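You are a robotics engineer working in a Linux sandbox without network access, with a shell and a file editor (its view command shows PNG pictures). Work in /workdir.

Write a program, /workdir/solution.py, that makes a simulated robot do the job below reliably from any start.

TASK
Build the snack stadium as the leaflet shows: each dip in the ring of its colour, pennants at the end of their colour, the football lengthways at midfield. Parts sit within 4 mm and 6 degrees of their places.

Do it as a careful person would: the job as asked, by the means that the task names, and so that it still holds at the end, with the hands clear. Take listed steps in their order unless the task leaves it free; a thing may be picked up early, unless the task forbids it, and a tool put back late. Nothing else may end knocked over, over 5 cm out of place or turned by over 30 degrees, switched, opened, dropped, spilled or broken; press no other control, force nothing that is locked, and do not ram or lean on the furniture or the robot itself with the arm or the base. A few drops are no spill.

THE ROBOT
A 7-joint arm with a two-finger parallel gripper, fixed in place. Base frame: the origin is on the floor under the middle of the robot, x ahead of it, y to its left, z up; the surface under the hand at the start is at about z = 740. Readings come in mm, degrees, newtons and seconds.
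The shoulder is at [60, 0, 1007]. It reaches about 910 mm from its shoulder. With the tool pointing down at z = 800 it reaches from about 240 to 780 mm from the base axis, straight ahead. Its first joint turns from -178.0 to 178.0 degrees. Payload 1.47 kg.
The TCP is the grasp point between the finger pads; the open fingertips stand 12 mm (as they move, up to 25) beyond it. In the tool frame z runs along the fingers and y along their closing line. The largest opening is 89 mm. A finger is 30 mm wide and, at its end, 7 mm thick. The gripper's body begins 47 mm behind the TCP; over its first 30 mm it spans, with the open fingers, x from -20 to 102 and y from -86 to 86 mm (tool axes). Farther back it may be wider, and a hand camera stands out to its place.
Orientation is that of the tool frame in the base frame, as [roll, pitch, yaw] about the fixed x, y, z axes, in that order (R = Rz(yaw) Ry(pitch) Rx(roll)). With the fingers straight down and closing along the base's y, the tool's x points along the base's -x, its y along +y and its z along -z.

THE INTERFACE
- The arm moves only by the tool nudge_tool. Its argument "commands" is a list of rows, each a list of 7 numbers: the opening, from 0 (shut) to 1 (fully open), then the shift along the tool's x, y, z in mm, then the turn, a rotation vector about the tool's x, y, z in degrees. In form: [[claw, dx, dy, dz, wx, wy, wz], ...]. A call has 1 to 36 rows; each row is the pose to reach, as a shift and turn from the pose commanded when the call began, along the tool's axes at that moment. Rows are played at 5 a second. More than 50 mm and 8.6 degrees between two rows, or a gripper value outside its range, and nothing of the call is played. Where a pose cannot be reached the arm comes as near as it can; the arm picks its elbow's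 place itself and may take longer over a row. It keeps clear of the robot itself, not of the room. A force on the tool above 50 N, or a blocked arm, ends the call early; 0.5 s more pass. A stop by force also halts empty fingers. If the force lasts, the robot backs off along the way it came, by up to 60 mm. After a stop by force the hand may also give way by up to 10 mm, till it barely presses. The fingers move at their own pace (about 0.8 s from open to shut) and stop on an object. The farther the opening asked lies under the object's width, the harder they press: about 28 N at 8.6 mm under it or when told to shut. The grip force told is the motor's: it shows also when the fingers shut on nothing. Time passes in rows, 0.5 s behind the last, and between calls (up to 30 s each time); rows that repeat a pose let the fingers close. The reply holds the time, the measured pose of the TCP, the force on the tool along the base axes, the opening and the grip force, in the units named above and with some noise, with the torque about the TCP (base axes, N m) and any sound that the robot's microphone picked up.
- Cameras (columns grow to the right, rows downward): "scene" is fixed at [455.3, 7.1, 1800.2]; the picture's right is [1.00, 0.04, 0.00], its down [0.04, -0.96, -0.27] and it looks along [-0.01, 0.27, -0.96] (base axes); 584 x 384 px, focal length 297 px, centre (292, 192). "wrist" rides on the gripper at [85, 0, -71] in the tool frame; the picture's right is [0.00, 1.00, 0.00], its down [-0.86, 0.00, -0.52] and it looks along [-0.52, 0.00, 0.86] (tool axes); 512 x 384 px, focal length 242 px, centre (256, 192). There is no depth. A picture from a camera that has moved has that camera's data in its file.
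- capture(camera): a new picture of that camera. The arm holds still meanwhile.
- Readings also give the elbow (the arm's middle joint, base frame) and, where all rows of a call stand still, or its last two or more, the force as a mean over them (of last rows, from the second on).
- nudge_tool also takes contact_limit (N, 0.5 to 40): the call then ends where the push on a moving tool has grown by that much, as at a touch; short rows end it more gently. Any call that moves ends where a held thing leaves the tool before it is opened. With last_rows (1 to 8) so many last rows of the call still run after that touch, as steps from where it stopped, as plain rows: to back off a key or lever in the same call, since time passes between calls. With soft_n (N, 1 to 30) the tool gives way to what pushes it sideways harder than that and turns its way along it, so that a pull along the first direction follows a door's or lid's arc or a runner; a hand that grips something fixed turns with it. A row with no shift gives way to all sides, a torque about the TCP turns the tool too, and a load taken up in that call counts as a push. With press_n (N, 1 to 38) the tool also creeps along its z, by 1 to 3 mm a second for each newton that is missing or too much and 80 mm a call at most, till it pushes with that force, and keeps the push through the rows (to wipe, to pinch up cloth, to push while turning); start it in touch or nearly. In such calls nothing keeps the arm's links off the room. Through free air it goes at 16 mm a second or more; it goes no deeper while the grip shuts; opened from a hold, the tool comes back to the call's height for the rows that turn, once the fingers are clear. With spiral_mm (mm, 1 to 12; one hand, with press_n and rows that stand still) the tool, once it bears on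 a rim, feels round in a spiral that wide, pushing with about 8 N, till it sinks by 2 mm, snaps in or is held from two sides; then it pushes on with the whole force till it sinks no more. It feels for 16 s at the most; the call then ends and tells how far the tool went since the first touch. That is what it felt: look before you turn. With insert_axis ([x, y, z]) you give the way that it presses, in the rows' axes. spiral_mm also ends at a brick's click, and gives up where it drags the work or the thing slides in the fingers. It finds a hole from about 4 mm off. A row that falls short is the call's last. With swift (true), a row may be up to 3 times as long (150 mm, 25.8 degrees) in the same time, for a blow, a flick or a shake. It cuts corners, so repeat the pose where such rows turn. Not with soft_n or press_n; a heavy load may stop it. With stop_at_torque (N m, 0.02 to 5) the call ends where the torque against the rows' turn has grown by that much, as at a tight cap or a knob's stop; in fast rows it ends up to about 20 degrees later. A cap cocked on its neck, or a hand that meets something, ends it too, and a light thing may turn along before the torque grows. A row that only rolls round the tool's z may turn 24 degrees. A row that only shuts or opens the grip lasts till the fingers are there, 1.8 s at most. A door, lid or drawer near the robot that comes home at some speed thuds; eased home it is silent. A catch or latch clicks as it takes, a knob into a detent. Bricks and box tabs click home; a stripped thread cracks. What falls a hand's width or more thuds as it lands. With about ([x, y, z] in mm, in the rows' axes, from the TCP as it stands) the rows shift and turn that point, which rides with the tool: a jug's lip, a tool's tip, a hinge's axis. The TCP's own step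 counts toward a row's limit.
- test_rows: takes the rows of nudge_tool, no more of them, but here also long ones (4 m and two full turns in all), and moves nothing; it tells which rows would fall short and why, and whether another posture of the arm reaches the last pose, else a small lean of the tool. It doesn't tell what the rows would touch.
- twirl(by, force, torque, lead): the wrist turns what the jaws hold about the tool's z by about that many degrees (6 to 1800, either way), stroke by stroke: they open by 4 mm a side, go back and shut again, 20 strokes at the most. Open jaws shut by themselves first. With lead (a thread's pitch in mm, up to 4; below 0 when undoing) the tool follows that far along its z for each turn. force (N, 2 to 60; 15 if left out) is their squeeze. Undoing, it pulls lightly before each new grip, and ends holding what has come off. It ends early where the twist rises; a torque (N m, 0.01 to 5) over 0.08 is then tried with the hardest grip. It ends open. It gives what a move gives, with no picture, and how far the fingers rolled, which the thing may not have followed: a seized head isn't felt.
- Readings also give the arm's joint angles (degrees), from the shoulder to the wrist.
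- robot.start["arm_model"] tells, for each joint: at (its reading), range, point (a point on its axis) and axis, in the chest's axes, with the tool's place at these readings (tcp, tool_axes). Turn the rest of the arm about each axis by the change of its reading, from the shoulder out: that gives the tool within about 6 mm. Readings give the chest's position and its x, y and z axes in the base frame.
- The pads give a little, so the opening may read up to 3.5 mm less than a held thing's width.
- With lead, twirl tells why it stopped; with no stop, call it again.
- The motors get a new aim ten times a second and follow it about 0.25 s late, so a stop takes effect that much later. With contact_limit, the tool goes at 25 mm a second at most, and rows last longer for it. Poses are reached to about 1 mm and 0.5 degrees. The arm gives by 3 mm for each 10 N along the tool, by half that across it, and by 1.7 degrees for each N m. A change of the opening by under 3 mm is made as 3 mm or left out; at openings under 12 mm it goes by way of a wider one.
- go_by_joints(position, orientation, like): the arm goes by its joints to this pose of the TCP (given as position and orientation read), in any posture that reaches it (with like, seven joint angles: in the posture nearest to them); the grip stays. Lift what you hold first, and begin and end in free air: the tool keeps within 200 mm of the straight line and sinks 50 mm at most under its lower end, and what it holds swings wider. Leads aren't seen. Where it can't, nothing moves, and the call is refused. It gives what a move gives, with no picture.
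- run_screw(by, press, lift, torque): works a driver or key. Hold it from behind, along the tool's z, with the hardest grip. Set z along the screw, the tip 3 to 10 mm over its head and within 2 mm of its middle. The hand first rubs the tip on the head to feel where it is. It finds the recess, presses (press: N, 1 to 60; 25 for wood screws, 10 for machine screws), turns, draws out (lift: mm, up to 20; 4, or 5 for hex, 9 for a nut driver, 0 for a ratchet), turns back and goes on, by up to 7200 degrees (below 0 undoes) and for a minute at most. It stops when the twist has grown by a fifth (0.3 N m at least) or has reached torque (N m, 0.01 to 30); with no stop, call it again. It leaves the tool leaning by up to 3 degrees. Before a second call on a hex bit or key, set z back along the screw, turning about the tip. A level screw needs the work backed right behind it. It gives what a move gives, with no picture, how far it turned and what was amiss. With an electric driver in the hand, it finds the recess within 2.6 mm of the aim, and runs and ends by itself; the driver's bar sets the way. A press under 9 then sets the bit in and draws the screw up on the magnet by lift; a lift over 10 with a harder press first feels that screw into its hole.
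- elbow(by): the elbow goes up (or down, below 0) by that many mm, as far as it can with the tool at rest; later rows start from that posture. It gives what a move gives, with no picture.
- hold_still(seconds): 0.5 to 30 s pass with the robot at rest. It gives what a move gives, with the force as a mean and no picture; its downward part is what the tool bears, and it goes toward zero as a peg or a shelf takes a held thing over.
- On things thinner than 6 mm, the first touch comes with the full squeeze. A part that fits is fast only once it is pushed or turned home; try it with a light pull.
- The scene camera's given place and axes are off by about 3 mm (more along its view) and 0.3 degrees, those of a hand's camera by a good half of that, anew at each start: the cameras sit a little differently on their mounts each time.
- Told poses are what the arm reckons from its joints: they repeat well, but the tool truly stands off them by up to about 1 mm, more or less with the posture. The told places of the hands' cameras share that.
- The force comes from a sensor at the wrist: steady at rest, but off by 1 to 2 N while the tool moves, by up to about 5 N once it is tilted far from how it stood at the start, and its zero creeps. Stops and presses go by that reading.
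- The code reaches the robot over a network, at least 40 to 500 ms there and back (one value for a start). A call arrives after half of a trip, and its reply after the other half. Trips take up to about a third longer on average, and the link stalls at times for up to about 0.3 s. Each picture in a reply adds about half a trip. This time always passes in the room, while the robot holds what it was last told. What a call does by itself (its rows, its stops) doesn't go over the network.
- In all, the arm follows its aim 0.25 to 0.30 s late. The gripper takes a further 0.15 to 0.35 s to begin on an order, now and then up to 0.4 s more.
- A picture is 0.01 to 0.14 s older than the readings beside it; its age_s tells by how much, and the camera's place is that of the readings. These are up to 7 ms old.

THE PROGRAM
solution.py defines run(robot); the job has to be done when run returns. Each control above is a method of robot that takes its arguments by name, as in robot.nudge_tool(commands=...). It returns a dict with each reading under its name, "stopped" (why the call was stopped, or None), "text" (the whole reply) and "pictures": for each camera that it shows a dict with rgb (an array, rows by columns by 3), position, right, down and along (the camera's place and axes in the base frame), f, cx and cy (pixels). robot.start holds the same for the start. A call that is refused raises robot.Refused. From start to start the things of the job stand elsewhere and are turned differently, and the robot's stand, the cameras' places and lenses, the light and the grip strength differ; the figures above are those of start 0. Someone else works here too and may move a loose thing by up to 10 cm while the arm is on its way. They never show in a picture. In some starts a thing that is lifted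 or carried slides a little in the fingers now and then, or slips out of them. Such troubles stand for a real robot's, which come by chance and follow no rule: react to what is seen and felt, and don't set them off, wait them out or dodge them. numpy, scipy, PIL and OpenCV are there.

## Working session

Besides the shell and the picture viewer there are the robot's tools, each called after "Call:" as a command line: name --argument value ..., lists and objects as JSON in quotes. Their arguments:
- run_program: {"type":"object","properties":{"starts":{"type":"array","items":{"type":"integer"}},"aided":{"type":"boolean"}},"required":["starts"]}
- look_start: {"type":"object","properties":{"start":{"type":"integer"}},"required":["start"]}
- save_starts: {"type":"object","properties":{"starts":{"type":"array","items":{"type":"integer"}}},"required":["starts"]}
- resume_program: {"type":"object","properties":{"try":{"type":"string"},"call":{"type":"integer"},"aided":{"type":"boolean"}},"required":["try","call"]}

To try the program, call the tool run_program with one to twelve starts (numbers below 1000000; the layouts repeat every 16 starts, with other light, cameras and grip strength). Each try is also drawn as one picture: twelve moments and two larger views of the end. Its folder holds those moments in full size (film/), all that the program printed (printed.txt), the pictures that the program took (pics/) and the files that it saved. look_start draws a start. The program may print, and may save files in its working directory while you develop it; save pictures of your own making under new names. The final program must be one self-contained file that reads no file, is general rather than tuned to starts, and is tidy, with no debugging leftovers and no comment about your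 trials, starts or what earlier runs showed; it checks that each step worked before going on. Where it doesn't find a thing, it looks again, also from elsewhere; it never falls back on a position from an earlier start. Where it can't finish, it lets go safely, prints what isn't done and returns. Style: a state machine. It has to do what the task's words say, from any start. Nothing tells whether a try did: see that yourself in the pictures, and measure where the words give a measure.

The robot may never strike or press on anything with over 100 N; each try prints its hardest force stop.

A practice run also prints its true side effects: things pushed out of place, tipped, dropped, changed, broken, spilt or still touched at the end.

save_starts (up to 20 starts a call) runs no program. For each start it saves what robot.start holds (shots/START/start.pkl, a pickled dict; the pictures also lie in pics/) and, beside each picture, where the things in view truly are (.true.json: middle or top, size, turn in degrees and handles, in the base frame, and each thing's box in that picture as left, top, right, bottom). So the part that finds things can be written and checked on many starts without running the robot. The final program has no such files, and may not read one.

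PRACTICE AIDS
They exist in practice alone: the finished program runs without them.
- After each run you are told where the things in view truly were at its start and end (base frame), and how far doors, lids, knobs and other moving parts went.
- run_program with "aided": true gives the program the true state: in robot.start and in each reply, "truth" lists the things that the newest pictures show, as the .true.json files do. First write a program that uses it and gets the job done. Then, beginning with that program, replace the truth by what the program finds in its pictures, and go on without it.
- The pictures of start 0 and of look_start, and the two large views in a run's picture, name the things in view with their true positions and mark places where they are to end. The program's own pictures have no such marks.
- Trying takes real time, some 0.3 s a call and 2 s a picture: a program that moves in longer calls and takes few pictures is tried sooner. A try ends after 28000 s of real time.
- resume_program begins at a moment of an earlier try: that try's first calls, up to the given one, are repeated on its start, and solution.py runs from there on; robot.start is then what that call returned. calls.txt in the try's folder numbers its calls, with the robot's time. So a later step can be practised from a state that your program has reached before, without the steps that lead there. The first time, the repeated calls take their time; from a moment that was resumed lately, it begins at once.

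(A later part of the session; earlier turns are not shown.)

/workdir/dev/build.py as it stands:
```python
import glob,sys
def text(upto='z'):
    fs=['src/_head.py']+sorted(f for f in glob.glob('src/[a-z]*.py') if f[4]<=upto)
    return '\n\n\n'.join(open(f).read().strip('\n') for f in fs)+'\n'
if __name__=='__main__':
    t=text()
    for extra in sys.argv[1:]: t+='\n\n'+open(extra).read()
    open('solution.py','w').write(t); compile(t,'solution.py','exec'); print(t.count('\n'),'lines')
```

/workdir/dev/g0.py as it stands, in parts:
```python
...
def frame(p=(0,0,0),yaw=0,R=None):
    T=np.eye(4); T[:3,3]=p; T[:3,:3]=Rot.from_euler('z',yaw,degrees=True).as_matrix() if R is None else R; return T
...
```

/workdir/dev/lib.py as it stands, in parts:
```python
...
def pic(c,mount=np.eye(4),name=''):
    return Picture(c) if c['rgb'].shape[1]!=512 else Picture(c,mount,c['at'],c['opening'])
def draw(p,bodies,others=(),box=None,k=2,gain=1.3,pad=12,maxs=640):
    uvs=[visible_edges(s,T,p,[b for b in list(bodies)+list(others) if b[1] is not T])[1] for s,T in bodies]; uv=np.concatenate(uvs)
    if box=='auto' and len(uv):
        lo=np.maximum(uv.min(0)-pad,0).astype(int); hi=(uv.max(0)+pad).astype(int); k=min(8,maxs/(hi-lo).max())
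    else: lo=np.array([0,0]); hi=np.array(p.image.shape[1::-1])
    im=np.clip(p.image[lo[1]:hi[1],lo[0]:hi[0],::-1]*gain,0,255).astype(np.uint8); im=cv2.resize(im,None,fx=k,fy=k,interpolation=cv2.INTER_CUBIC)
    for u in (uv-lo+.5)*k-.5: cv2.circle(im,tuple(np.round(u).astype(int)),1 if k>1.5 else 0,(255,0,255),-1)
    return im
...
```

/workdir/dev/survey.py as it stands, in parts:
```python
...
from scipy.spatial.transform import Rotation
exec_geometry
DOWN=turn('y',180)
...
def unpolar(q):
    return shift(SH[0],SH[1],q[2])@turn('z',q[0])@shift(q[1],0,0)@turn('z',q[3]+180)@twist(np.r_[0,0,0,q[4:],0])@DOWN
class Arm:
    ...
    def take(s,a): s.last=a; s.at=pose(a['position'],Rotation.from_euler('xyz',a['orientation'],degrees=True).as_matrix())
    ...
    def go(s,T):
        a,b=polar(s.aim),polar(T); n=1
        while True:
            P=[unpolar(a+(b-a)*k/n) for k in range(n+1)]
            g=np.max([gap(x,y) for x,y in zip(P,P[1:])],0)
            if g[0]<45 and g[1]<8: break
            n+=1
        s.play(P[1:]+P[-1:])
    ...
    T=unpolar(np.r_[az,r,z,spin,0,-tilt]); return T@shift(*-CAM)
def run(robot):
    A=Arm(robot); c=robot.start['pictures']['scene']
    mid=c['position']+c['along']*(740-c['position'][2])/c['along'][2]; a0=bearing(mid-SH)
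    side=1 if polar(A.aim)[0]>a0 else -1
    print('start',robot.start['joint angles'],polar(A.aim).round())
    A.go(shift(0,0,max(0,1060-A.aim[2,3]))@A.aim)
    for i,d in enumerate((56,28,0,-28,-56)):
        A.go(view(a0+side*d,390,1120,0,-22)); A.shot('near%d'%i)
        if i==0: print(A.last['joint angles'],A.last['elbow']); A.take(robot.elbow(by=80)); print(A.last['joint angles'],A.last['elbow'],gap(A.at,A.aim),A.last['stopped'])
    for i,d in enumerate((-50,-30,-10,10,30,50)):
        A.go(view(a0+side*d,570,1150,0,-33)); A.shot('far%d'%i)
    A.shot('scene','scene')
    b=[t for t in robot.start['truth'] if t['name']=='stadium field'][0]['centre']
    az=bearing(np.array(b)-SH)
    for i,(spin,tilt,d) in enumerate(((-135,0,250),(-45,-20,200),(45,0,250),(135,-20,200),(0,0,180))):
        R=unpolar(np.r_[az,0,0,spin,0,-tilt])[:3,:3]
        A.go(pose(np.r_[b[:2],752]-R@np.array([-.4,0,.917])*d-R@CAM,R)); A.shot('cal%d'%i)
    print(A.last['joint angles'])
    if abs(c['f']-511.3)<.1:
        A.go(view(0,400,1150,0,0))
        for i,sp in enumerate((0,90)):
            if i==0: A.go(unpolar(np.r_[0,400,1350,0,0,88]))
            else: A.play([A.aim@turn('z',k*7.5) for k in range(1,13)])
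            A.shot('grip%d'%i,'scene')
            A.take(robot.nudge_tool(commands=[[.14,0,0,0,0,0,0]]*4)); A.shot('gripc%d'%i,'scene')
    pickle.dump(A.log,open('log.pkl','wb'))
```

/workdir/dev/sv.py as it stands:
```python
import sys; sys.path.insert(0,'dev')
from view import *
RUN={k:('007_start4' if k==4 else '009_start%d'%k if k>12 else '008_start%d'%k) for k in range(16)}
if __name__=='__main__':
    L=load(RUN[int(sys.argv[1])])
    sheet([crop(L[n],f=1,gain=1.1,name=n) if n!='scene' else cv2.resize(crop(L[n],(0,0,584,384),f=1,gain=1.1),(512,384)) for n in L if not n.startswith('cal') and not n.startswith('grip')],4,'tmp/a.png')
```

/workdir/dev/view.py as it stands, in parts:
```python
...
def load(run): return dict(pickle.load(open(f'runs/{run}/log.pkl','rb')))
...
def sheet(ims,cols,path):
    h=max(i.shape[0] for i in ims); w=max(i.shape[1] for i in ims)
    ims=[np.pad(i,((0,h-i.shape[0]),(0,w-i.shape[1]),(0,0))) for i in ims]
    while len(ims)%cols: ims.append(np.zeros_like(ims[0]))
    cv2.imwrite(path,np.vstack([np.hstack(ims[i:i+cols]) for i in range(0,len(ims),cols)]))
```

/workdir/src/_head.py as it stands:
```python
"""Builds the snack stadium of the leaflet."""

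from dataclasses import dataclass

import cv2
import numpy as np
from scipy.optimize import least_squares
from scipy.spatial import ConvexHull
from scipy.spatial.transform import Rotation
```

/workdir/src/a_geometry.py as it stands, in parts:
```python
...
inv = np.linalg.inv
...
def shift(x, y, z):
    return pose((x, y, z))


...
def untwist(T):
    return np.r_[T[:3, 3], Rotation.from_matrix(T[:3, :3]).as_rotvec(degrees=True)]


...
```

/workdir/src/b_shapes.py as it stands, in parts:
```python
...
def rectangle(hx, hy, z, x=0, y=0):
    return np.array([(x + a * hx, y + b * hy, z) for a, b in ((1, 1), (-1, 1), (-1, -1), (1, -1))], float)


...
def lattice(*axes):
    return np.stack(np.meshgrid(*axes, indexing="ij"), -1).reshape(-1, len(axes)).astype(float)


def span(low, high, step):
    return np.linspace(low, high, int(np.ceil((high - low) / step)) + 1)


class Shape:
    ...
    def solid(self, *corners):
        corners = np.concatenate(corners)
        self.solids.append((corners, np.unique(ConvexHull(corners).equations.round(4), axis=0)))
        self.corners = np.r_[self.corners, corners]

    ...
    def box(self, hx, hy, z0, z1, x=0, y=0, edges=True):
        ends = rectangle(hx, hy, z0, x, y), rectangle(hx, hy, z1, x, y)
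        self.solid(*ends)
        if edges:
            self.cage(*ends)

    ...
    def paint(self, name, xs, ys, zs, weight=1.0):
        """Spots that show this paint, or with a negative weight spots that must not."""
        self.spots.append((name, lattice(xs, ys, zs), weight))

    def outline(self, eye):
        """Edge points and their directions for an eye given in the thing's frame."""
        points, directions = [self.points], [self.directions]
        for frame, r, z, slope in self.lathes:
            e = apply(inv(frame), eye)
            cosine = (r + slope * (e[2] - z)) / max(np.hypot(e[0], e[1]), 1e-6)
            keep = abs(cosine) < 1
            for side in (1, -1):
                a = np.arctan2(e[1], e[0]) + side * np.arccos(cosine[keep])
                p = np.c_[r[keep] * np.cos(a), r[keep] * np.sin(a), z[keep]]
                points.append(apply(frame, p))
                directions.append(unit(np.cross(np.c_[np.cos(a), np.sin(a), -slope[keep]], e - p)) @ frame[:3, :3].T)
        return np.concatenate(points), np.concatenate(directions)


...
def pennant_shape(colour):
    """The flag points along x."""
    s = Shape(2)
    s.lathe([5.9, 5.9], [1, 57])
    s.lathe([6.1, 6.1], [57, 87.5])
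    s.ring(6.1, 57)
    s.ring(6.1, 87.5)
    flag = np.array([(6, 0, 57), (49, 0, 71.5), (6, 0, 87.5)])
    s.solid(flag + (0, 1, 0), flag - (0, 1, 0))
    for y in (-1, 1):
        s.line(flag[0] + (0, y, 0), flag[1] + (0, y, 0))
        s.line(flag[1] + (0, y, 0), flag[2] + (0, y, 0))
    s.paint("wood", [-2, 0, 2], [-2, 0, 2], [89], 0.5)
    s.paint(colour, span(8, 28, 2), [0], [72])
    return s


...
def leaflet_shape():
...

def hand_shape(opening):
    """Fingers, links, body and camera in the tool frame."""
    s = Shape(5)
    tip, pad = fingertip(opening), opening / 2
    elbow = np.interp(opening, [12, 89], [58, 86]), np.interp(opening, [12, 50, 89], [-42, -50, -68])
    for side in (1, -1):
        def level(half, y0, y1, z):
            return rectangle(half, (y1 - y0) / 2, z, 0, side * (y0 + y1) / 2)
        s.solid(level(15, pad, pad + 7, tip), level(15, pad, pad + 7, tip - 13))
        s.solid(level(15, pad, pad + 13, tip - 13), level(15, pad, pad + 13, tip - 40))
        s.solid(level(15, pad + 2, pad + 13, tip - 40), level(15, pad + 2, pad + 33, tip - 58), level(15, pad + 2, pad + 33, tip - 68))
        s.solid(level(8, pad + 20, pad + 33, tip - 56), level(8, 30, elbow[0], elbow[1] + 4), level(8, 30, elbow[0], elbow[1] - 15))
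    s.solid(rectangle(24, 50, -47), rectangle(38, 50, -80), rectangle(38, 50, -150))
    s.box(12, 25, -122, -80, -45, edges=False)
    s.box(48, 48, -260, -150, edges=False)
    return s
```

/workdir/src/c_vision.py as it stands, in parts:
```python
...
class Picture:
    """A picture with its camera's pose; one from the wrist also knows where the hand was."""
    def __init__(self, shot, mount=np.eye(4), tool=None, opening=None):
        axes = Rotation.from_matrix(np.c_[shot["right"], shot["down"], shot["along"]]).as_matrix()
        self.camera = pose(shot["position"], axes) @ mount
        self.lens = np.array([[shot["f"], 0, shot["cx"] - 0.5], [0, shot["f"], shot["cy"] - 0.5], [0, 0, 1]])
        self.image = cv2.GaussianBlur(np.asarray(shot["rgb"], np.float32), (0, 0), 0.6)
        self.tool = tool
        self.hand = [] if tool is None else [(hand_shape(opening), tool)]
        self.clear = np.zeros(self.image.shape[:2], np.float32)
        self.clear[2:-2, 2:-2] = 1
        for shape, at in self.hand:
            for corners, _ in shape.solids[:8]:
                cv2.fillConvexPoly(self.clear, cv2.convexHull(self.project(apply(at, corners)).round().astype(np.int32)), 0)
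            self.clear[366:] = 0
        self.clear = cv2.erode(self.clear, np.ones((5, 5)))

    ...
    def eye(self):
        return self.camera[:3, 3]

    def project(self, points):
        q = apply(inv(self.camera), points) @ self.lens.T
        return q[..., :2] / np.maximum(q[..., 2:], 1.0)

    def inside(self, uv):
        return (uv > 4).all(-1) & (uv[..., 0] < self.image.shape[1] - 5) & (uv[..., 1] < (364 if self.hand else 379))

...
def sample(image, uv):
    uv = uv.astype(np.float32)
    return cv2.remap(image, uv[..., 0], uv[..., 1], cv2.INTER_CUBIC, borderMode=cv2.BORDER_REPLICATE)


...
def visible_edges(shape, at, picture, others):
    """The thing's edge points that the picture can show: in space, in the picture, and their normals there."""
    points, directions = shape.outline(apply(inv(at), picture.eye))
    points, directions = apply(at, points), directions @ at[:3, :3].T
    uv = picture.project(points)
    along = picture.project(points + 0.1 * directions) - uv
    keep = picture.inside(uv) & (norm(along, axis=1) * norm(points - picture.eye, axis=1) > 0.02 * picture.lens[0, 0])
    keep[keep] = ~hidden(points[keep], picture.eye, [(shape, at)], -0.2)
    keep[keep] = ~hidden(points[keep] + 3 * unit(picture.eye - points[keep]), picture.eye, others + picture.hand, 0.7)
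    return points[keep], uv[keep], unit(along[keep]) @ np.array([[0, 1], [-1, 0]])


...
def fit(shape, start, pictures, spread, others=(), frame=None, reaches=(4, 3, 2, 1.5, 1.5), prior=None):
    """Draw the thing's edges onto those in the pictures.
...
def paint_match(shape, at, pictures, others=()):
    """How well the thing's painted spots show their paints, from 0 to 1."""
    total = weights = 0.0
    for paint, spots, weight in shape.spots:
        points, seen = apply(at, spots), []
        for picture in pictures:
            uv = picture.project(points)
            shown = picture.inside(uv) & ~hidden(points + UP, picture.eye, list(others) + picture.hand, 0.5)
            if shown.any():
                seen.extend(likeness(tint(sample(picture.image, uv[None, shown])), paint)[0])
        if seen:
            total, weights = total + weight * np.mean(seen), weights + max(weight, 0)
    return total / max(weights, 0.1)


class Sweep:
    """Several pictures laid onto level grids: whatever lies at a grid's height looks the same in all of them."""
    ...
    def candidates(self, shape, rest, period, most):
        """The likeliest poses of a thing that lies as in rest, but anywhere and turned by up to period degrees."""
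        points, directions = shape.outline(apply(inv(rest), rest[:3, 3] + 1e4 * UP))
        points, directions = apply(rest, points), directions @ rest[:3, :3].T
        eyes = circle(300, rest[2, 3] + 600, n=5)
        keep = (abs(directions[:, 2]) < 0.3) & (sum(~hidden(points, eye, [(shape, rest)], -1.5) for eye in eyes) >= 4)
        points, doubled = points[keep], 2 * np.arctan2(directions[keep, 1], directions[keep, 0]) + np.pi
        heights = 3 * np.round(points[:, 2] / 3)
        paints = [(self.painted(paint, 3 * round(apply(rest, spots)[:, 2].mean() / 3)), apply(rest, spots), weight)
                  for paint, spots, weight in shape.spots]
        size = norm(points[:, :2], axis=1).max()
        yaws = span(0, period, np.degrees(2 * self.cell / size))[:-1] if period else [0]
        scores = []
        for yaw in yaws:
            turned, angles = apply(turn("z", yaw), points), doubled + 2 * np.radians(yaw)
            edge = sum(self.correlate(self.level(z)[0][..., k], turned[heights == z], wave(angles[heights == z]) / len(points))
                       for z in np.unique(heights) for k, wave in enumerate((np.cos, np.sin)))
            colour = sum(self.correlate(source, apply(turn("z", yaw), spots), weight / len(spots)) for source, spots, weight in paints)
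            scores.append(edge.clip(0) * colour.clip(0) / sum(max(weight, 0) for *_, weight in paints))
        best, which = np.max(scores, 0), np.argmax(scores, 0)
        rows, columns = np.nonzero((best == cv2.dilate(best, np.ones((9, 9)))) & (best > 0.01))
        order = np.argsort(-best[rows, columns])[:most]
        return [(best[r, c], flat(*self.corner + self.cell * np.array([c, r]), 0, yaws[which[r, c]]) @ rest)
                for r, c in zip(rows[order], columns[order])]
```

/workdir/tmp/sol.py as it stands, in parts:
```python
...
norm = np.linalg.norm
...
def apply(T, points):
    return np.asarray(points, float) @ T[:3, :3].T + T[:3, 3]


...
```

View /workdir/tmp/a6.png

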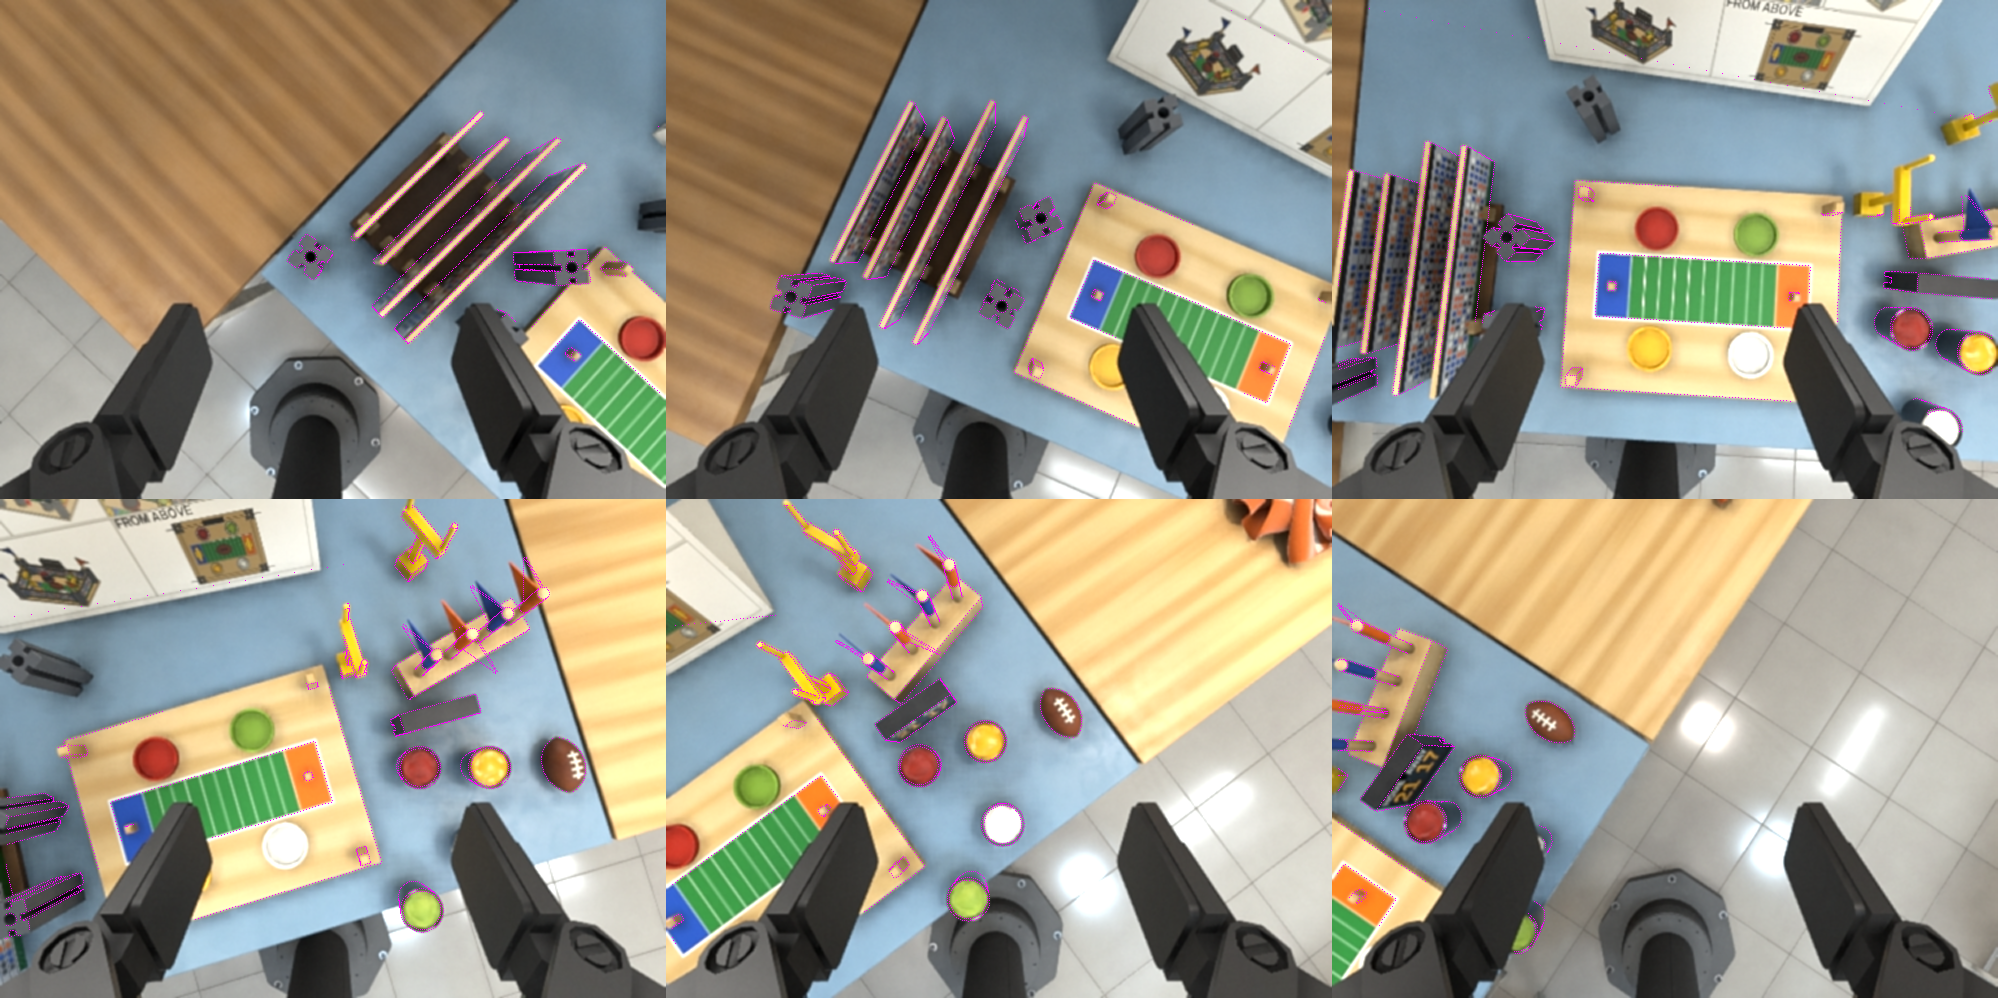

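```bash
cd /workdir; python - <<'E'
s=open('dev/survey.py').read()
s=s[:s.index('def run(robot)')].replace('exec_geometry',open('src/a_geometry.py').read())
s+='''
def run(robot):
    np.set_printoptions(precision=2,suppress=True,linewidth=170)
    A=Arm(robot); T0=unpolar(np.r_[45,450,960,40,0,0]); A.go(T0); log=[]
    def err(): return np.r_[A.at[:3,3]-A.aim[:3,3],untwist(A.at@inv(A.aim))[3:]]
    def mv(name,d,n=1,hold=1,**kw):
        a=A.aim; T=shift(*d)@a; P=[shift(*(np.array(d)*k/n))@a for k in range(1,n+1)]+[T]*hold
        A.take(robot.nudge_tool(commands=[[1.0,*map(float,untwist(inv(a)@X))] for X in P],**kw)); A.aim=T
        print(name,'aim',A.aim[:3,3]-T0[:3,3],'err',err(),'F',A.last['ft_force'],A.last['time'])
    print(err())
    mv('hold',(0,0,0),1,5)
    mv('down',(0,0,-40),6)
    for i in range(4): mv('x+',(.3,0,0))
    for i in range(6): mv('x-',(-.3,0,0))
    mv('hold',(0,0,0),1,5)
    for i in range(3): mv('y+',(0,.3,0))
    for i in range(4): mv('y-',(0,-.3,0))
    for i in range(4): mv('dn',(0,0,-2),2)
    mv('x+',(3,0,0),2); mv('dn',(0,0,-2),2); mv('dn',(0,0,-10),5,contact_limit=4)
    mv('y+',(0,3,0),2); mv('dn',(0,0,-2),2); mv('dn',(0,0,-10),5,contact_limit=4)
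    mv('y-',(0,-3,0),2); mv('dn',(0,0,-2),2); mv('dn',(0,0,-10),5,contact_limit=4)
    mv('up',(0,0,10),2);mv('dn',(0,0,-10),5)
'''
open('solution.py','w').write(s)
E
```

```text
(no output)
```

Call:
run_program --starts '[0]' --aided true

```text
start 0: the program ran to its end; ended at 51 s after 36 calls; force stops 0; side effects: none; picture: runs/010_start0/film.png
truly, at the start (base frame, mm): stadium field middle [363.0, 322.0, 761.0], turned -45.0 degrees; corner tower middle [128.0, 437.0, 778.0], turned -80.0 degrees; corner tower middle [226.0, 529.0, 778.0], turned -32.0 degrees; corner tower middle [502.0, 532.0, 778.0], turned 21.0 degrees; corner tower middle [356.0, 610.0, 778.0], turned -23.0 degrees; long stadium wall middle [174.0, 572.0, 777.0], turned 41.0 degrees; long stadium wall middle [148.0, 602.0, 777.0], turned 41.0 degrees; short stadium wall middle [121.0, 632.0, 777.0], turned 41.0 degrees; short stadium wall middle [95.0, 662.0, 777.0], turned 41.0 degrees; salsa dip middle [512.0, 170.0, 758.0], turned -45.0 degrees; guacamole dip middle [463.0, 105.0, 758.0], turned -74.0 degrees; queso dip middle [604.0, 77.0, 758.0], turned -42.0 degrees; sour cream dip middle [508.0, 19.0, 758.0], turned -41.0 degrees; goal post middle [765.0, 302.0, 792.0], turned -16.0 degrees; goal post middle [617.0, 332.0, 792.0], turned -180.0 degrees; scoreboard middle [617.0, 151.0, 767.0], turned 131.0 degrees
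truly, at the end (base frame, mm): stadium field middle [363.0, 322.0, 761.0], turned -45.0 degrees; corner tower middle [128.0, 437.0, 778.0], turned -80.0 degrees; corner tower middle [226.0, 529.0, 778.0], turned -32.0 degrees; corner tower middle [502.0, 532.0, 778.0], turned 21.0 degrees; corner tower middle [356.0, 610.0, 778.0], turned -23.0 degrees; long stadium wall middle [174.0, 572.0, 777.0], turned 41.0 degrees; long stadium wall middle [148.0, 602.0, 777.0], turned 41.0 degrees; short stadium wall middle [121.0, 632.0, 777.0], turned 41.0 degrees; short stadium wall middle [95.0, 662.0, 777.0], turned 41.0 degrees; salsa dip middle [512.0, 170.0, 758.0], turned -45.0 degrees; guacamole dip middle [463.0, 105.0, 758.0], turned -74.0 degrees; queso dip middle [604.0, 77.0, 758.0], turned -42.0 degrees; sour cream dip middle [508.0, 19.0, 758.0], turned -41.0 degrees; goal post middle [765.0, 302.0, 792.0], turned -16.0 degrees; goal post middle [617.0, 332.0, 792.0], turned -180.0 degrees; scoreboard middle [617.0, 151.0, 767.0], turned 131.0 degrees
aim [  0.3  -0.  -40. ] err [-0.2   0.   -0.3  -0.1   0.01  0.  ] F [0.2, 0.0, 0.0] 15.4
x- aim [  0.  -0. -40.] err [ 0.1   0.   -0.3  -0.1   0.01  0.  ] F [0.1, -0.1, 0.0] 16.5
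x- aim [ -0.3  -0.  -40. ] err [ 0.4   0.   -0.3  -0.1   0.01  0.  ] F [0.2, 0.0, 0.0] 17.7
x- aim [ -0.6  -0.  -40. ] err [-0.3  -0.2   0.   -0.1   0.01  0.  ] F [0.0, 0.0, -0.1] 18.8
hold aim [ -0.6  -0.  -40. ] err [-0.3  -0.2  -0.1  -0.1   0.01  0.  ] F [0.1, -0.1, 0.0] 20.8
y+ aim [ -0.6   0.3 -40. ] err [-0.2  -0.6  -0.1  -0.1   0.01  0.  ] F [0.0, -0.1, 0.1] 21.9
y+ aim [ -0.6   0.6 -40. ] err [-0.3   0.6  -0.4  -0.1   0.01  0.  ] F [-0.1, 0.1, 0.0] 23.0
y+ aim [ -0.6   0.9 -40. ] err [-0.3   0.3  -0.4  -0.1   0.01  0.  ] F [-0.1, -0.1, 0.0] 24.2
y- aim [ -0.6   0.6 -40. ] err [-0.3   0.5  -0.4  -0.1   0.01  0.  ] F [0.2, 0.1, 0.1] 25.3
y- aim [ -0.6   0.3 -40. ] err [-0.3   0.8  -0.4  -0.1   0.01  0.  ] F [-0.2, 0.2, 0.1] 26.5
y- aim [ -0.6  -0.  -40. ] err [-0.2   0.1  -0.3  -0.1   0.01 -0.1 ] F [0.1, 0.0, 0.1] 27.6
y- aim [ -0.6  -0.3 -40. ] err [-0.2   0.4  -0.3  -0.1   0.01  0.  ] F [0.2, 0.1, 0.0] 28.8
dn aim [ -0.6  -0.3 -42. ] err [-0.1   0.5  -0.5  -0.09  0.11 -0.  ] F [0.1, -0.1, 0.1] 30.1
dn aim [ -0.6  -0.3 -44. ] err [ 0.2   0.4  -0.1  -0.09  0.11 -0.  ] F [0.2, -0.3, -0.2] 31.5
dn aim [ -0.6  -0.3 -46. ] err [ 0.2   0.7  -0.3  -0.09  0.11 -0.  ] F [0.2, -0.1, 0.1] 32.8
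dn aim [ -0.6  -0.3 -48. ] err [ 0.7  -0.2  -0.4  -0.09  0.11 -0.1 ] F [0.1, 0.1, -0.1] 34.2
x+ aim [  2.4  -0.3 -48. ] err [-0.2   0.2   0.   -0.1   0.01  0.  ] F [0.2, 0.0, -0.2] 35.5
dn aim [  2.4  -0.3 -50. ] err [-0.1   0.2  -0.5  -0.09  0.11 -0.  ] F [-0.1, -0.1, 0.1] 36.9
dn aim [  2.4  -0.3 -60. ] err [-0.2   0.2  -0.7  -0.19  0.12 -0.  ] F [0.1, 0.1, 0.1] 38.8
y+ aim [  2.4   2.7 -60. ] err [ 0.2   0.8   0.   -0.1   0.01  0.  ] F [0.1, -0.1, 0.1] 40.1
dn aim [  2.4   2.7 -62. ] err [ 0.    0.5  -0.3  -0.09  0.11 -0.  ] F [0.0, -0.1, -0.1] 41.5
dn aim [  2.4   2.7 -72. ] err [ 0.    0.6   0.1  -0.09  0.11 -0.  ] F [0.1, 0.0, 0.0] 43.4
y- aim [  2.4  -0.3 -72. ] err [ 0.2   0.3   0.5  -0.1   0.01 -0.1 ] F [0.0, 0.0, -0.2] 44.8
dn aim [  2.4  -0.3 -74. ] err [ 0.2   0.5   0.   -0.09  0.11 -0.  ] F [0.0, 0.1, 0.1] 46.1
dn aim [  2.4  -0.3 -84. ] err [-0.2   0.2  -0.4  -0.19  0.12 -0.  ] F [0.2, 0.0, 0.1] 48.1
up aim [  2.4  -0.3 -74. ] err [-0.2   0.6  -0.4  -0.1   0.01  0.  ] F [0.0, 0.1, 0.0] 49.4
dn aim [  2.4  -0.3 -84. ] err [ 0.2   0.7  -0.2  -0.09  0.11 -0.  ] F [0.1, 0.1, 0.2] 51.4
```

```bash
cd /workdir; head -12 runs/010_start0/printed.txt; sed -n 1,12p runs/010_start0/calls.txt
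```

```text
[-0.1  -0.1  -0.7  -0.09  0.11 -0.1 ]
hold aim [ 0. -0.  0.] err [-0.1   0.   -0.7  -0.09  0.11 -0.  ] F [0.2, -0.3, 0.0] 5.2
down aim [  0.  -0. -40.] err [ 0.   -0.1  -0.1  -0.09  0.11 -0.  ] F [0.0, -0.1, 0.0] 7.3
x+ aim [  0.3  -0.  -40. ] err [-0.3  -0.1   0.   -0.1   0.01  0.  ] F [0.2, 0.0, 0.0] 8.5
x+ aim [  0.6  -0.  -40. ] err [-0.6  -0.1   0.   -0.1   0.01  0.  ] F [-0.1, 0.0, 0.0] 9.7
x+ aim [  0.9  -0.  -40. ] err [ 0.2   0.1  -0.2  -0.09  0.11 -0.  ] F [0.1, -0.2, 0.2] 10.8
x+ aim [  1.2  -0.  -40. ] err [-0.2   0.2  -0.2  -0.1   0.01  0.  ] F [0.1, 0.1, 0.0] 11.9
x- aim [  0.9  -0.  -40. ] err [ 0.1   0.2  -0.2  -0.1   0.01  0.  ] F [0.2, 0.1, 0.1] 13.1
x- aim [  0.6  -0.  -40. ] err [ 0.4   0.1  -0.2  -0.1   0.01  0.  ] F [0.1, -0.1, -0.1] 14.2
x- aim [  0.3  -0.  -40. ] err [-0.2   0.   -0.3  -0.1   0.01  0.  ] F [0.2, 0.0, 0.0] 15.4
x- aim [  0.  -0. -40.] err [ 0.1   0.   -0.3  -0.1   0.01  0.  ] F [0.1, -0.1, 0.0] 16.5
x- aim [ -0.3  -0.  -40. ] err [ 0.4   0.   -0.3  -0.1   0.01  0.  ] F [0.2, 0.0, 0.0] 17.7
1 3.3 s nudge_tool
2 5.2 s nudge_tool
3 7.3 s nudge_tool
4 8.5 s nudge_tool
5 9.7 s nudge_tool
6 10.8 s nudge_tool
7 11.9 s nudge_tool
8 13.1 s nudge_tool
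9 14.2 s nudge_tool
10 15.4 s nudge_tool
11 16.5 s nudge_tool
12 17.7 s nudge_tool
```

```bash
cd /workdir; python - <<'E'
import sys; sys.path.insert(0,'dev')
from lib import *
np.set_printoptions(precision=5)
for k in (0,5):
    L=load(RUN[k]); c=L['cal1']; print(c['position'],c['right'],c['down'],c['along'],c['f'],c['cx'],c['cy'],c['joints'])
    M=np.array([untwist(inv(L[n]['at'])@Picture(L[n]).camera) for n in L if n[:3] in('cal','far','nea')]); print(M.mean(0),M.std(0))
s=pickle.load(open('shots/0/start.pkl','rb')); print(s['position'],s['orientation'],s['text'][:1500])
E
grep -rn "would fall\|stopped" runs/00[3-6]*/printed.txt | cut -c1-330 | head -12
```

```text
[376.6 323.1 951.8] [ 0.0306 -0.9995  0.0017] [-0.9812 -0.0297  0.1907] [-0.1905 -0.0074 -0.9816] 242.2 256.0 192.0 [43.2, -6.2, 12.3, 147.7, -30.7, 30.0, 79.5]
[ 85.52905   0.09301 -70.85202 -24.33982 -24.33648  87.60191] [0.43186 0.47238 0.18978 0.09407 0.10235 0.05966]
[320.4 366.3 951.7] [ 0.1912 -0.9816 -0.0012] [-0.9632 -0.1878  0.1923] [-0.1889 -0.0357 -0.9813] 242.2 256.0 192.0 [32.7, -8.0, 32.2, 148.9, -25.8, 28.3, 75.8]
[ 85.271     0.37057 -70.82202 -24.32904 -24.40646  87.59477] [0.33658 0.56093 0.233   0.065   0.07949 0.06041]
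[78.9, 410.3, 1071.4] [180.0, 0.0, 179.9] time: 0.0
position: [78.9, 410.3, 1071.4]
orientation: [180.0, 0.0, 179.9]
ft_force: [0.0, 0.0, 0.0]
ft_torque: [0.0, 0.0, 0.0]
opening: 89.0
grasp_force: 0.0
joint angles: [86.5, -13.3, 0.8, 113.8, 0.2, 79.5, -92.7]
elbow: [57.8, -16.0, 1304.2]
chest position: [0.1, 0.0, 1007.1]
chest axes: [[1.0, 0.0, 0.0], [0.0, 1.0, 0.0], [0.0, 0.0, 1.0]]
runs/005_start0/printed.txt:54:stopped in row 14: the force on the tool changed by as much as was asked; the commanded pose now lies on the row's line, as far along as the tool got
runs/005_start0/printed.txt:69:{'stopped': None, 'text': 'would fall short: row 2 (row 2: the arm is stretched; short by 300.0 mm and 0.0 degrees; no clear posture reaches the last pose from here)', 'would fall short': 'row 2 (row 2: the arm is stretched; short by 300.0 mm and 0.0 degrees; no clear posture reaches the last pose 
runs/006_start0/printed.txt:5:   down [ 0.1  0.2 -0.1] F [ 0.1  0.5 -0.8] T [ 0.   -0.03 -0.01] 49.3 18.2 stopped in row 7: the force on 
runs/006_start0/printed.txt:11:   down [-0.3 -0.2  0.2] F [-0.2 -0.2 -0.4] T [-0.03 -0.    0.  ] 12.2 28.2 stopped in row 9: the force on 
runs/006_start0/printed.txt:23:   down [  0.2   0.  -26.9] F [-0.5  0.4 -1.1] T [-0.01 -0.13 -0.01] 35.8 28.1 stopped in row 6: the force on 
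runs/006_start0/printed.txt:24:   down [  1.2  -0.4 -26.5] F [ 0.2 -0.1  0.6] T [-0.03 -0.04 -0.01] 35.8 28.3 stopped in row 5: the force on 
runs/006_start0/printed.txt:31:   down [ -1.1  -0.3 -27. ] F [-0.1 -0.4  0.2] T [ 0.02 -0.04 -0.  ] 35.8 27.7 stopped in row 6: the force on 
runs/006_start0/printed.txt:38:   down [ 2.1  0.5 -0.6] F [ 0.4 -0.1 -0.6] T [ 0.03 -0.03  0.02] 35.8 27.3 stopped in row 17: the force o 
runs/006_start0/printed.txt:44:   down [  0.5  -0.3 -32.4] F [ 0.3  0.1 -0.7] T [-0.04 -0.18 -0.01] 6.1 27.4 stopped in row 23: the force o 
runs/006_start0/printed.txt:45:   down [  0.4  -0.4 -32.3] F [ 0.6  0.7 -1. ] T [-0.06 -0.2  -0.02] 6.1 27.7 stopped in row 5: the force on 
runs/006_start0/printed.txt:46:   down [  0.1  -0.8 -32.5] F [ 0.1  0.2 -0.2] T [-0.01 -0.13 -0.01] 6.1 27.2 stopped in row 7: the force on 
runs/006_start0/printed.txt:47:   down [  0.1  -1.2 -32.4] F [ 0.   0.7 -1.2] T [-0.04 -0.03 -0.  ] 6.1 27.1 stopped in row 8: the force on 
```

```bash
cd /workdir; python - <<'E'
s=open('src/b_shapes.py').read()
s=s.replace('''    def outline(self, eye):''','''    @cached_property
    def skin(self):
        """Points all over the solids' faces."""
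        points = []
        for corners, _ in self.solids:
            for a, b, c in corners[ConvexHull(corners).simplices]:
                n = int(max(norm(b - a), norm(c - a), norm(c - b)) / 6) + 1
                u, v = lattice(range(n + 1), range(n + 1)).T / n
                points.append((a + np.outer(u, b - a) + np.outer(v, c - a))[u + v < 1.001])
        points = np.concatenate(points)
        return points[np.unique(np.round(points / 3), axis=0, return_index=True)[1]]

    def depth(self, points):
        """How deep each point lies inside the solids; below 0 outside."""
        return np.max([-(points @ planes[:, :3].T + planes[:, 3]).max(1) for _, planes in self.solids], 0)

    def outline(self, eye):''')
s=s.replace('def hand_shape(opening):','@lru_cache(None)\ndef hand_shape(opening):')
s=s.replace('''    s.solid(rectangle(24, 50, -47), rectangle(38, 50, -80), rectangle(38, 50, -150))
    s.box(12, 25, -122, -80, -45, edges=False)
    s.box(48, 48, -260, -150, edges=False)
''','''    s.box(21, 50, -78, -47, edges=False)
    s.box(47, 50, -150, -78, -9, edges=False)
    s.box(48, 48, -200, -150, edges=False)
    s.box(17, 14, -98, -65, 91, edges=False)
''')
s=s.replace('''    s.paint(colour, span(8, 28, 2), [0], [72])
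''','''    s.paint(colour, span(8, 40, 2), [0], [72])
    s.paint(colour, span(8, 20, 2), [0], [65], 0.5)
    s.paint(colour, span(8, 20, 2), [0], [79], 0.5)
''').replace('s.paint("wood", [-2, 0, 2], [-2, 0, 2], [89], 0.5)','s.paint("wood", [-2, 0, 2], [-2, 0, 2], [89])')
open('src/b_shapes.py','w').write(s)
s=open('src/_head.py').read()
s=s.replace('from dataclasses import dataclass\n','from dataclasses import dataclass, field\nfrom functools import cached_property, lru_cache\n')
open('src/_head.py','w').write(s)
s=open('src/c_vision.py').read()
s=s.replace('''        self.tool = tool
        self.hand = [] if tool is None else [(hand_shape(opening), tool)]
''','''        self.tool = tool
        self.hand = [] if tool is None else [(hand_shape(round(opening)), tool)]
''').replace("others + picture.hand, 0.7)","others + picture.fingers, 0.7)").replace("list(others) + picture.hand, 0.5)","list(others) + picture.fingers, 0.5)")
s=s.replace('''        self.hand = [] if tool is None else [(hand_shape(round(opening)), tool)]
''','''        self.fingers = [] if tool is None else [(fingers_shape(round(opening)), tool)]
''').replace("for shape, at in self.hand:","for shape, at in self.fingers:").replace("shape.solids[:8]","shape.solids").replace("364 if self.hand","364 if self.fingers")
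s=s.replace('''        heights = 3 * np.round(points[:, 2] / 3)
''','''        heights = 3 * np.round(points[:, 2] / 3)
        levels, counts = np.unique(heights, return_counts=True)
        levels = levels[counts > 0.25 * counts.max()]
''').replace("for z in np.unique(heights) for k","for z in levels for k").replace("/ len(points))","/ np.isin(heights, levels).sum())").replace("np.degrees(2 * self.cell / size)","np.degrees(2.5 * self.cell / size)")
open('src/c_vision.py','w').write(s)
s=open('src/b_shapes.py').read()
s=s.replace('''@lru_cache(None)
def hand_shape(opening):
    """Fingers, links, body and camera in the tool frame."""
''','''def fingers_shape(opening):
    """Fingers and their links in the tool frame."""
''').replace('''    s.box(21, 50, -78''','''    return s


@lru_cache(None)
def hand_shape(opening):
    """Fingers, body, wrist and camera in the tool frame."""
    s = fingers_shape(opening)
    s.box(21, 50, -78''')
open('src/b_shapes.py','w').write(s)
E
cat > tmp/t7.py <<'E'
import sys; sys.path.insert(0,'dev')
from lib import *
CAL=pickle.load(open('tmp/cal.pkl','rb')); s=leaflet_shape(); ims=[]; V=[]
for k in range(16):
    L=load(RUN[k]); P=[pic(c,CAL[k][0]) for n,c in L.items() if n[:3] in('far','sce')]; mid=CAL[k][1][:3,3]
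    C=Sweep(P[-1:],mid,560,8).candidates(s,shift(0,0,740),360,3); out=''
    for i,(sc,T) in enumerate(C):
        f=fit(s,T,P,[15,15,2,1,.3,5],reaches=(10,6,4,3,2)); out+=' | %.2f s%.2f p%.2f'%(sc,f.support,paint_match(s,f.at,P))+str(untwist(inv(CAL[k][1])@f.at)[[0,1,2,3,5]].round())
        if i==0: ims.append(draw(P[-1],[(s,f.at)],box='auto',maxs=400,gain=1)); V.append([P,f.at,[]]); col=np.concatenate([sample(p.image,p.project(apply(f.at,s.spots[1][1]))[None])[0] for p in P[-1:]])
    print(k,out,np.median(col,0))
sheet(ims,4,'tmp/a.png')
E
python tmp/t7.py
```

```text
0  | 0.33 s0.81 p0.56[-57. 326.   2.   1.   3.] | 0.17 s0.30 p0.35[ -54. -426.    2.   -0. -139.] | 0.15 s0.25 p0.43[-112. -478.    2.   -0. -140.] [131.58 132.47 125.71]
1  | 0.18 s0.68 p0.57[ 48. 235.   3.   0.  -3.] | 0.14 s0.51 p0.31[ 281. -220.   -0.    0.  178.] | 0.12 s0.15 p0.30[ 166. -273.   -0.    0.  159.] [128.61 129.91 124.86]
2  | 0.36 s0.72 p0.61[ 24. 262.   2.  -2.   2.] | 0.19 s0.99 p0.37[  50.  568.   -1.   -0. -178.] | 0.17 s0.35 p0.45[ 224. -194.    0.    0.  180.] [144.29 139.92 135.11]
3  | 0.19 s0.63 p0.35[ 272. -193.    1.   -0.  180.] | 0.16 s0.84 p0.68[-16. 248.   1.   0.   9.] | 0.13 s0.40 p0.52[ -29.  437.   -1.    0. -173.] [85.93 87.56 83.89]
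4  | 0.20 s0.79 p0.60[ 52. 269.   3.   1.  -6.] | 0.20 s0.35 p0.65[ 225. -200.   -2.    0.  180.] | 0.20 s0.10 p0.50[ 524. -330.   -0.   -0.   63.] [179.77 175.3  165.28]
5  | 0.35 s0.84 p0.59[ -3. 285.   2.   1.   1.] | 0.24 s0.98 p0.37[ -45.  673.   -1.    0. -180.] | 0.23 s0.48 p0.49[ 281. -201.    1.    0. -180.] [176.75 169.5  153.6 ]
6  | 0.28 s0.81 p0.68[-15. 272.   1.   1.  -5.] | 0.18 s0.43 p0.59[-23. 457.  -0.  -0. 171.] | 0.15 s0.35 p0.39[-101.  466.   -0.   -0.  172.] [159.81 155.89 146.5 ]
7  | 0.20 s0.71 p0.53[-241.    9.    2.   -1.   80.] | 0.14 s0.91 p0.35[-538.   88.    1.   -0.  -99.] | 0.11 s0.24 p0.33[ 336. -299.   -0.    0. -128.] [100.35 100.94  92.94]
8  | 0.16 s0.22 p0.37[-186. -162.   -1.   -0.  121.] | 0.13 s0.25 p0.28[-234.  -84.   -2.   -0.  121.] | 0.12 s0.22 p0.20[-275.  -26.   -2.    0.  131.] [240.64 233.07 227.1 ]
9  | 0.17 s0.72 p0.41[ 58. 286.   2.   1.  -5.] | 0.12 s0.17 p0.35[ 143. -546.   -1.   -0.  -11.] | 0.12 s0.24 p0.34[ 80. 372.   0.   0. 174.] [142.13 133.25 120.7 ]
10  | 0.25 s0.65 p0.46[-46. 289.  -3.   0.   2.] | 0.16 s0.23 p0.32[-281. -371.    1.   -0.  -31.] | 0.14 s0.19 p0.29[ 109. -397.    1.   -0.  134.] [101.95 100.67  98.17]
11  | 0.33 s0.84 p0.61[-23. 287.   1.   1.  -4.] | 0.15 s0.40 p0.43[-14. 373.  -1.   0. 174.] | 0.14 s0.48 p0.44[ 231. -208.   -0.    0.  176.] [150.02 144.77 134.8 ]
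12  | 0.22 s0.74 p0.44[ 72. 274.  -2.   1.   1.] | 0.18 s0.36 p0.30[ -24. -478.    1.   -0. -134.] | 0.17 s0.62 p0.28[   2.  723.   -3.   -0. -179.] [120.29 111.71 103.14]
13  | 0.14 s0.48 p0.32[ 73. 288.   2.  -0.   1.] | 0.10 s1.00 p0.27[ 82. 595.  -1.  -0. 179.] | 0.09 s0.20 p0.16[-423.  -73.   -0.    0.  -69.] [90.14 84.45 78.08]
14  | 0.26 s0.84 p0.47[-47. 252.   1.  -2.   4.] | 0.12 s0.19 p0.40[-139. -383.    1.    0. -132.] | 0.12 s0.87 p0.29[ -93.  555.   -3.   -0. -176.] [152.09 142.17 126.99]
15  | 0.27 s0.90 p0.54[ 13. 284.   5.  -0.  -3.] | 0.17 s0.45 p0.43[102. 280.   1.  -1.  -3.] | 0.14 s0.23 p0.45[ 225. -375.   -0.    0.  153.] [157.72 148.12 135.13]
```

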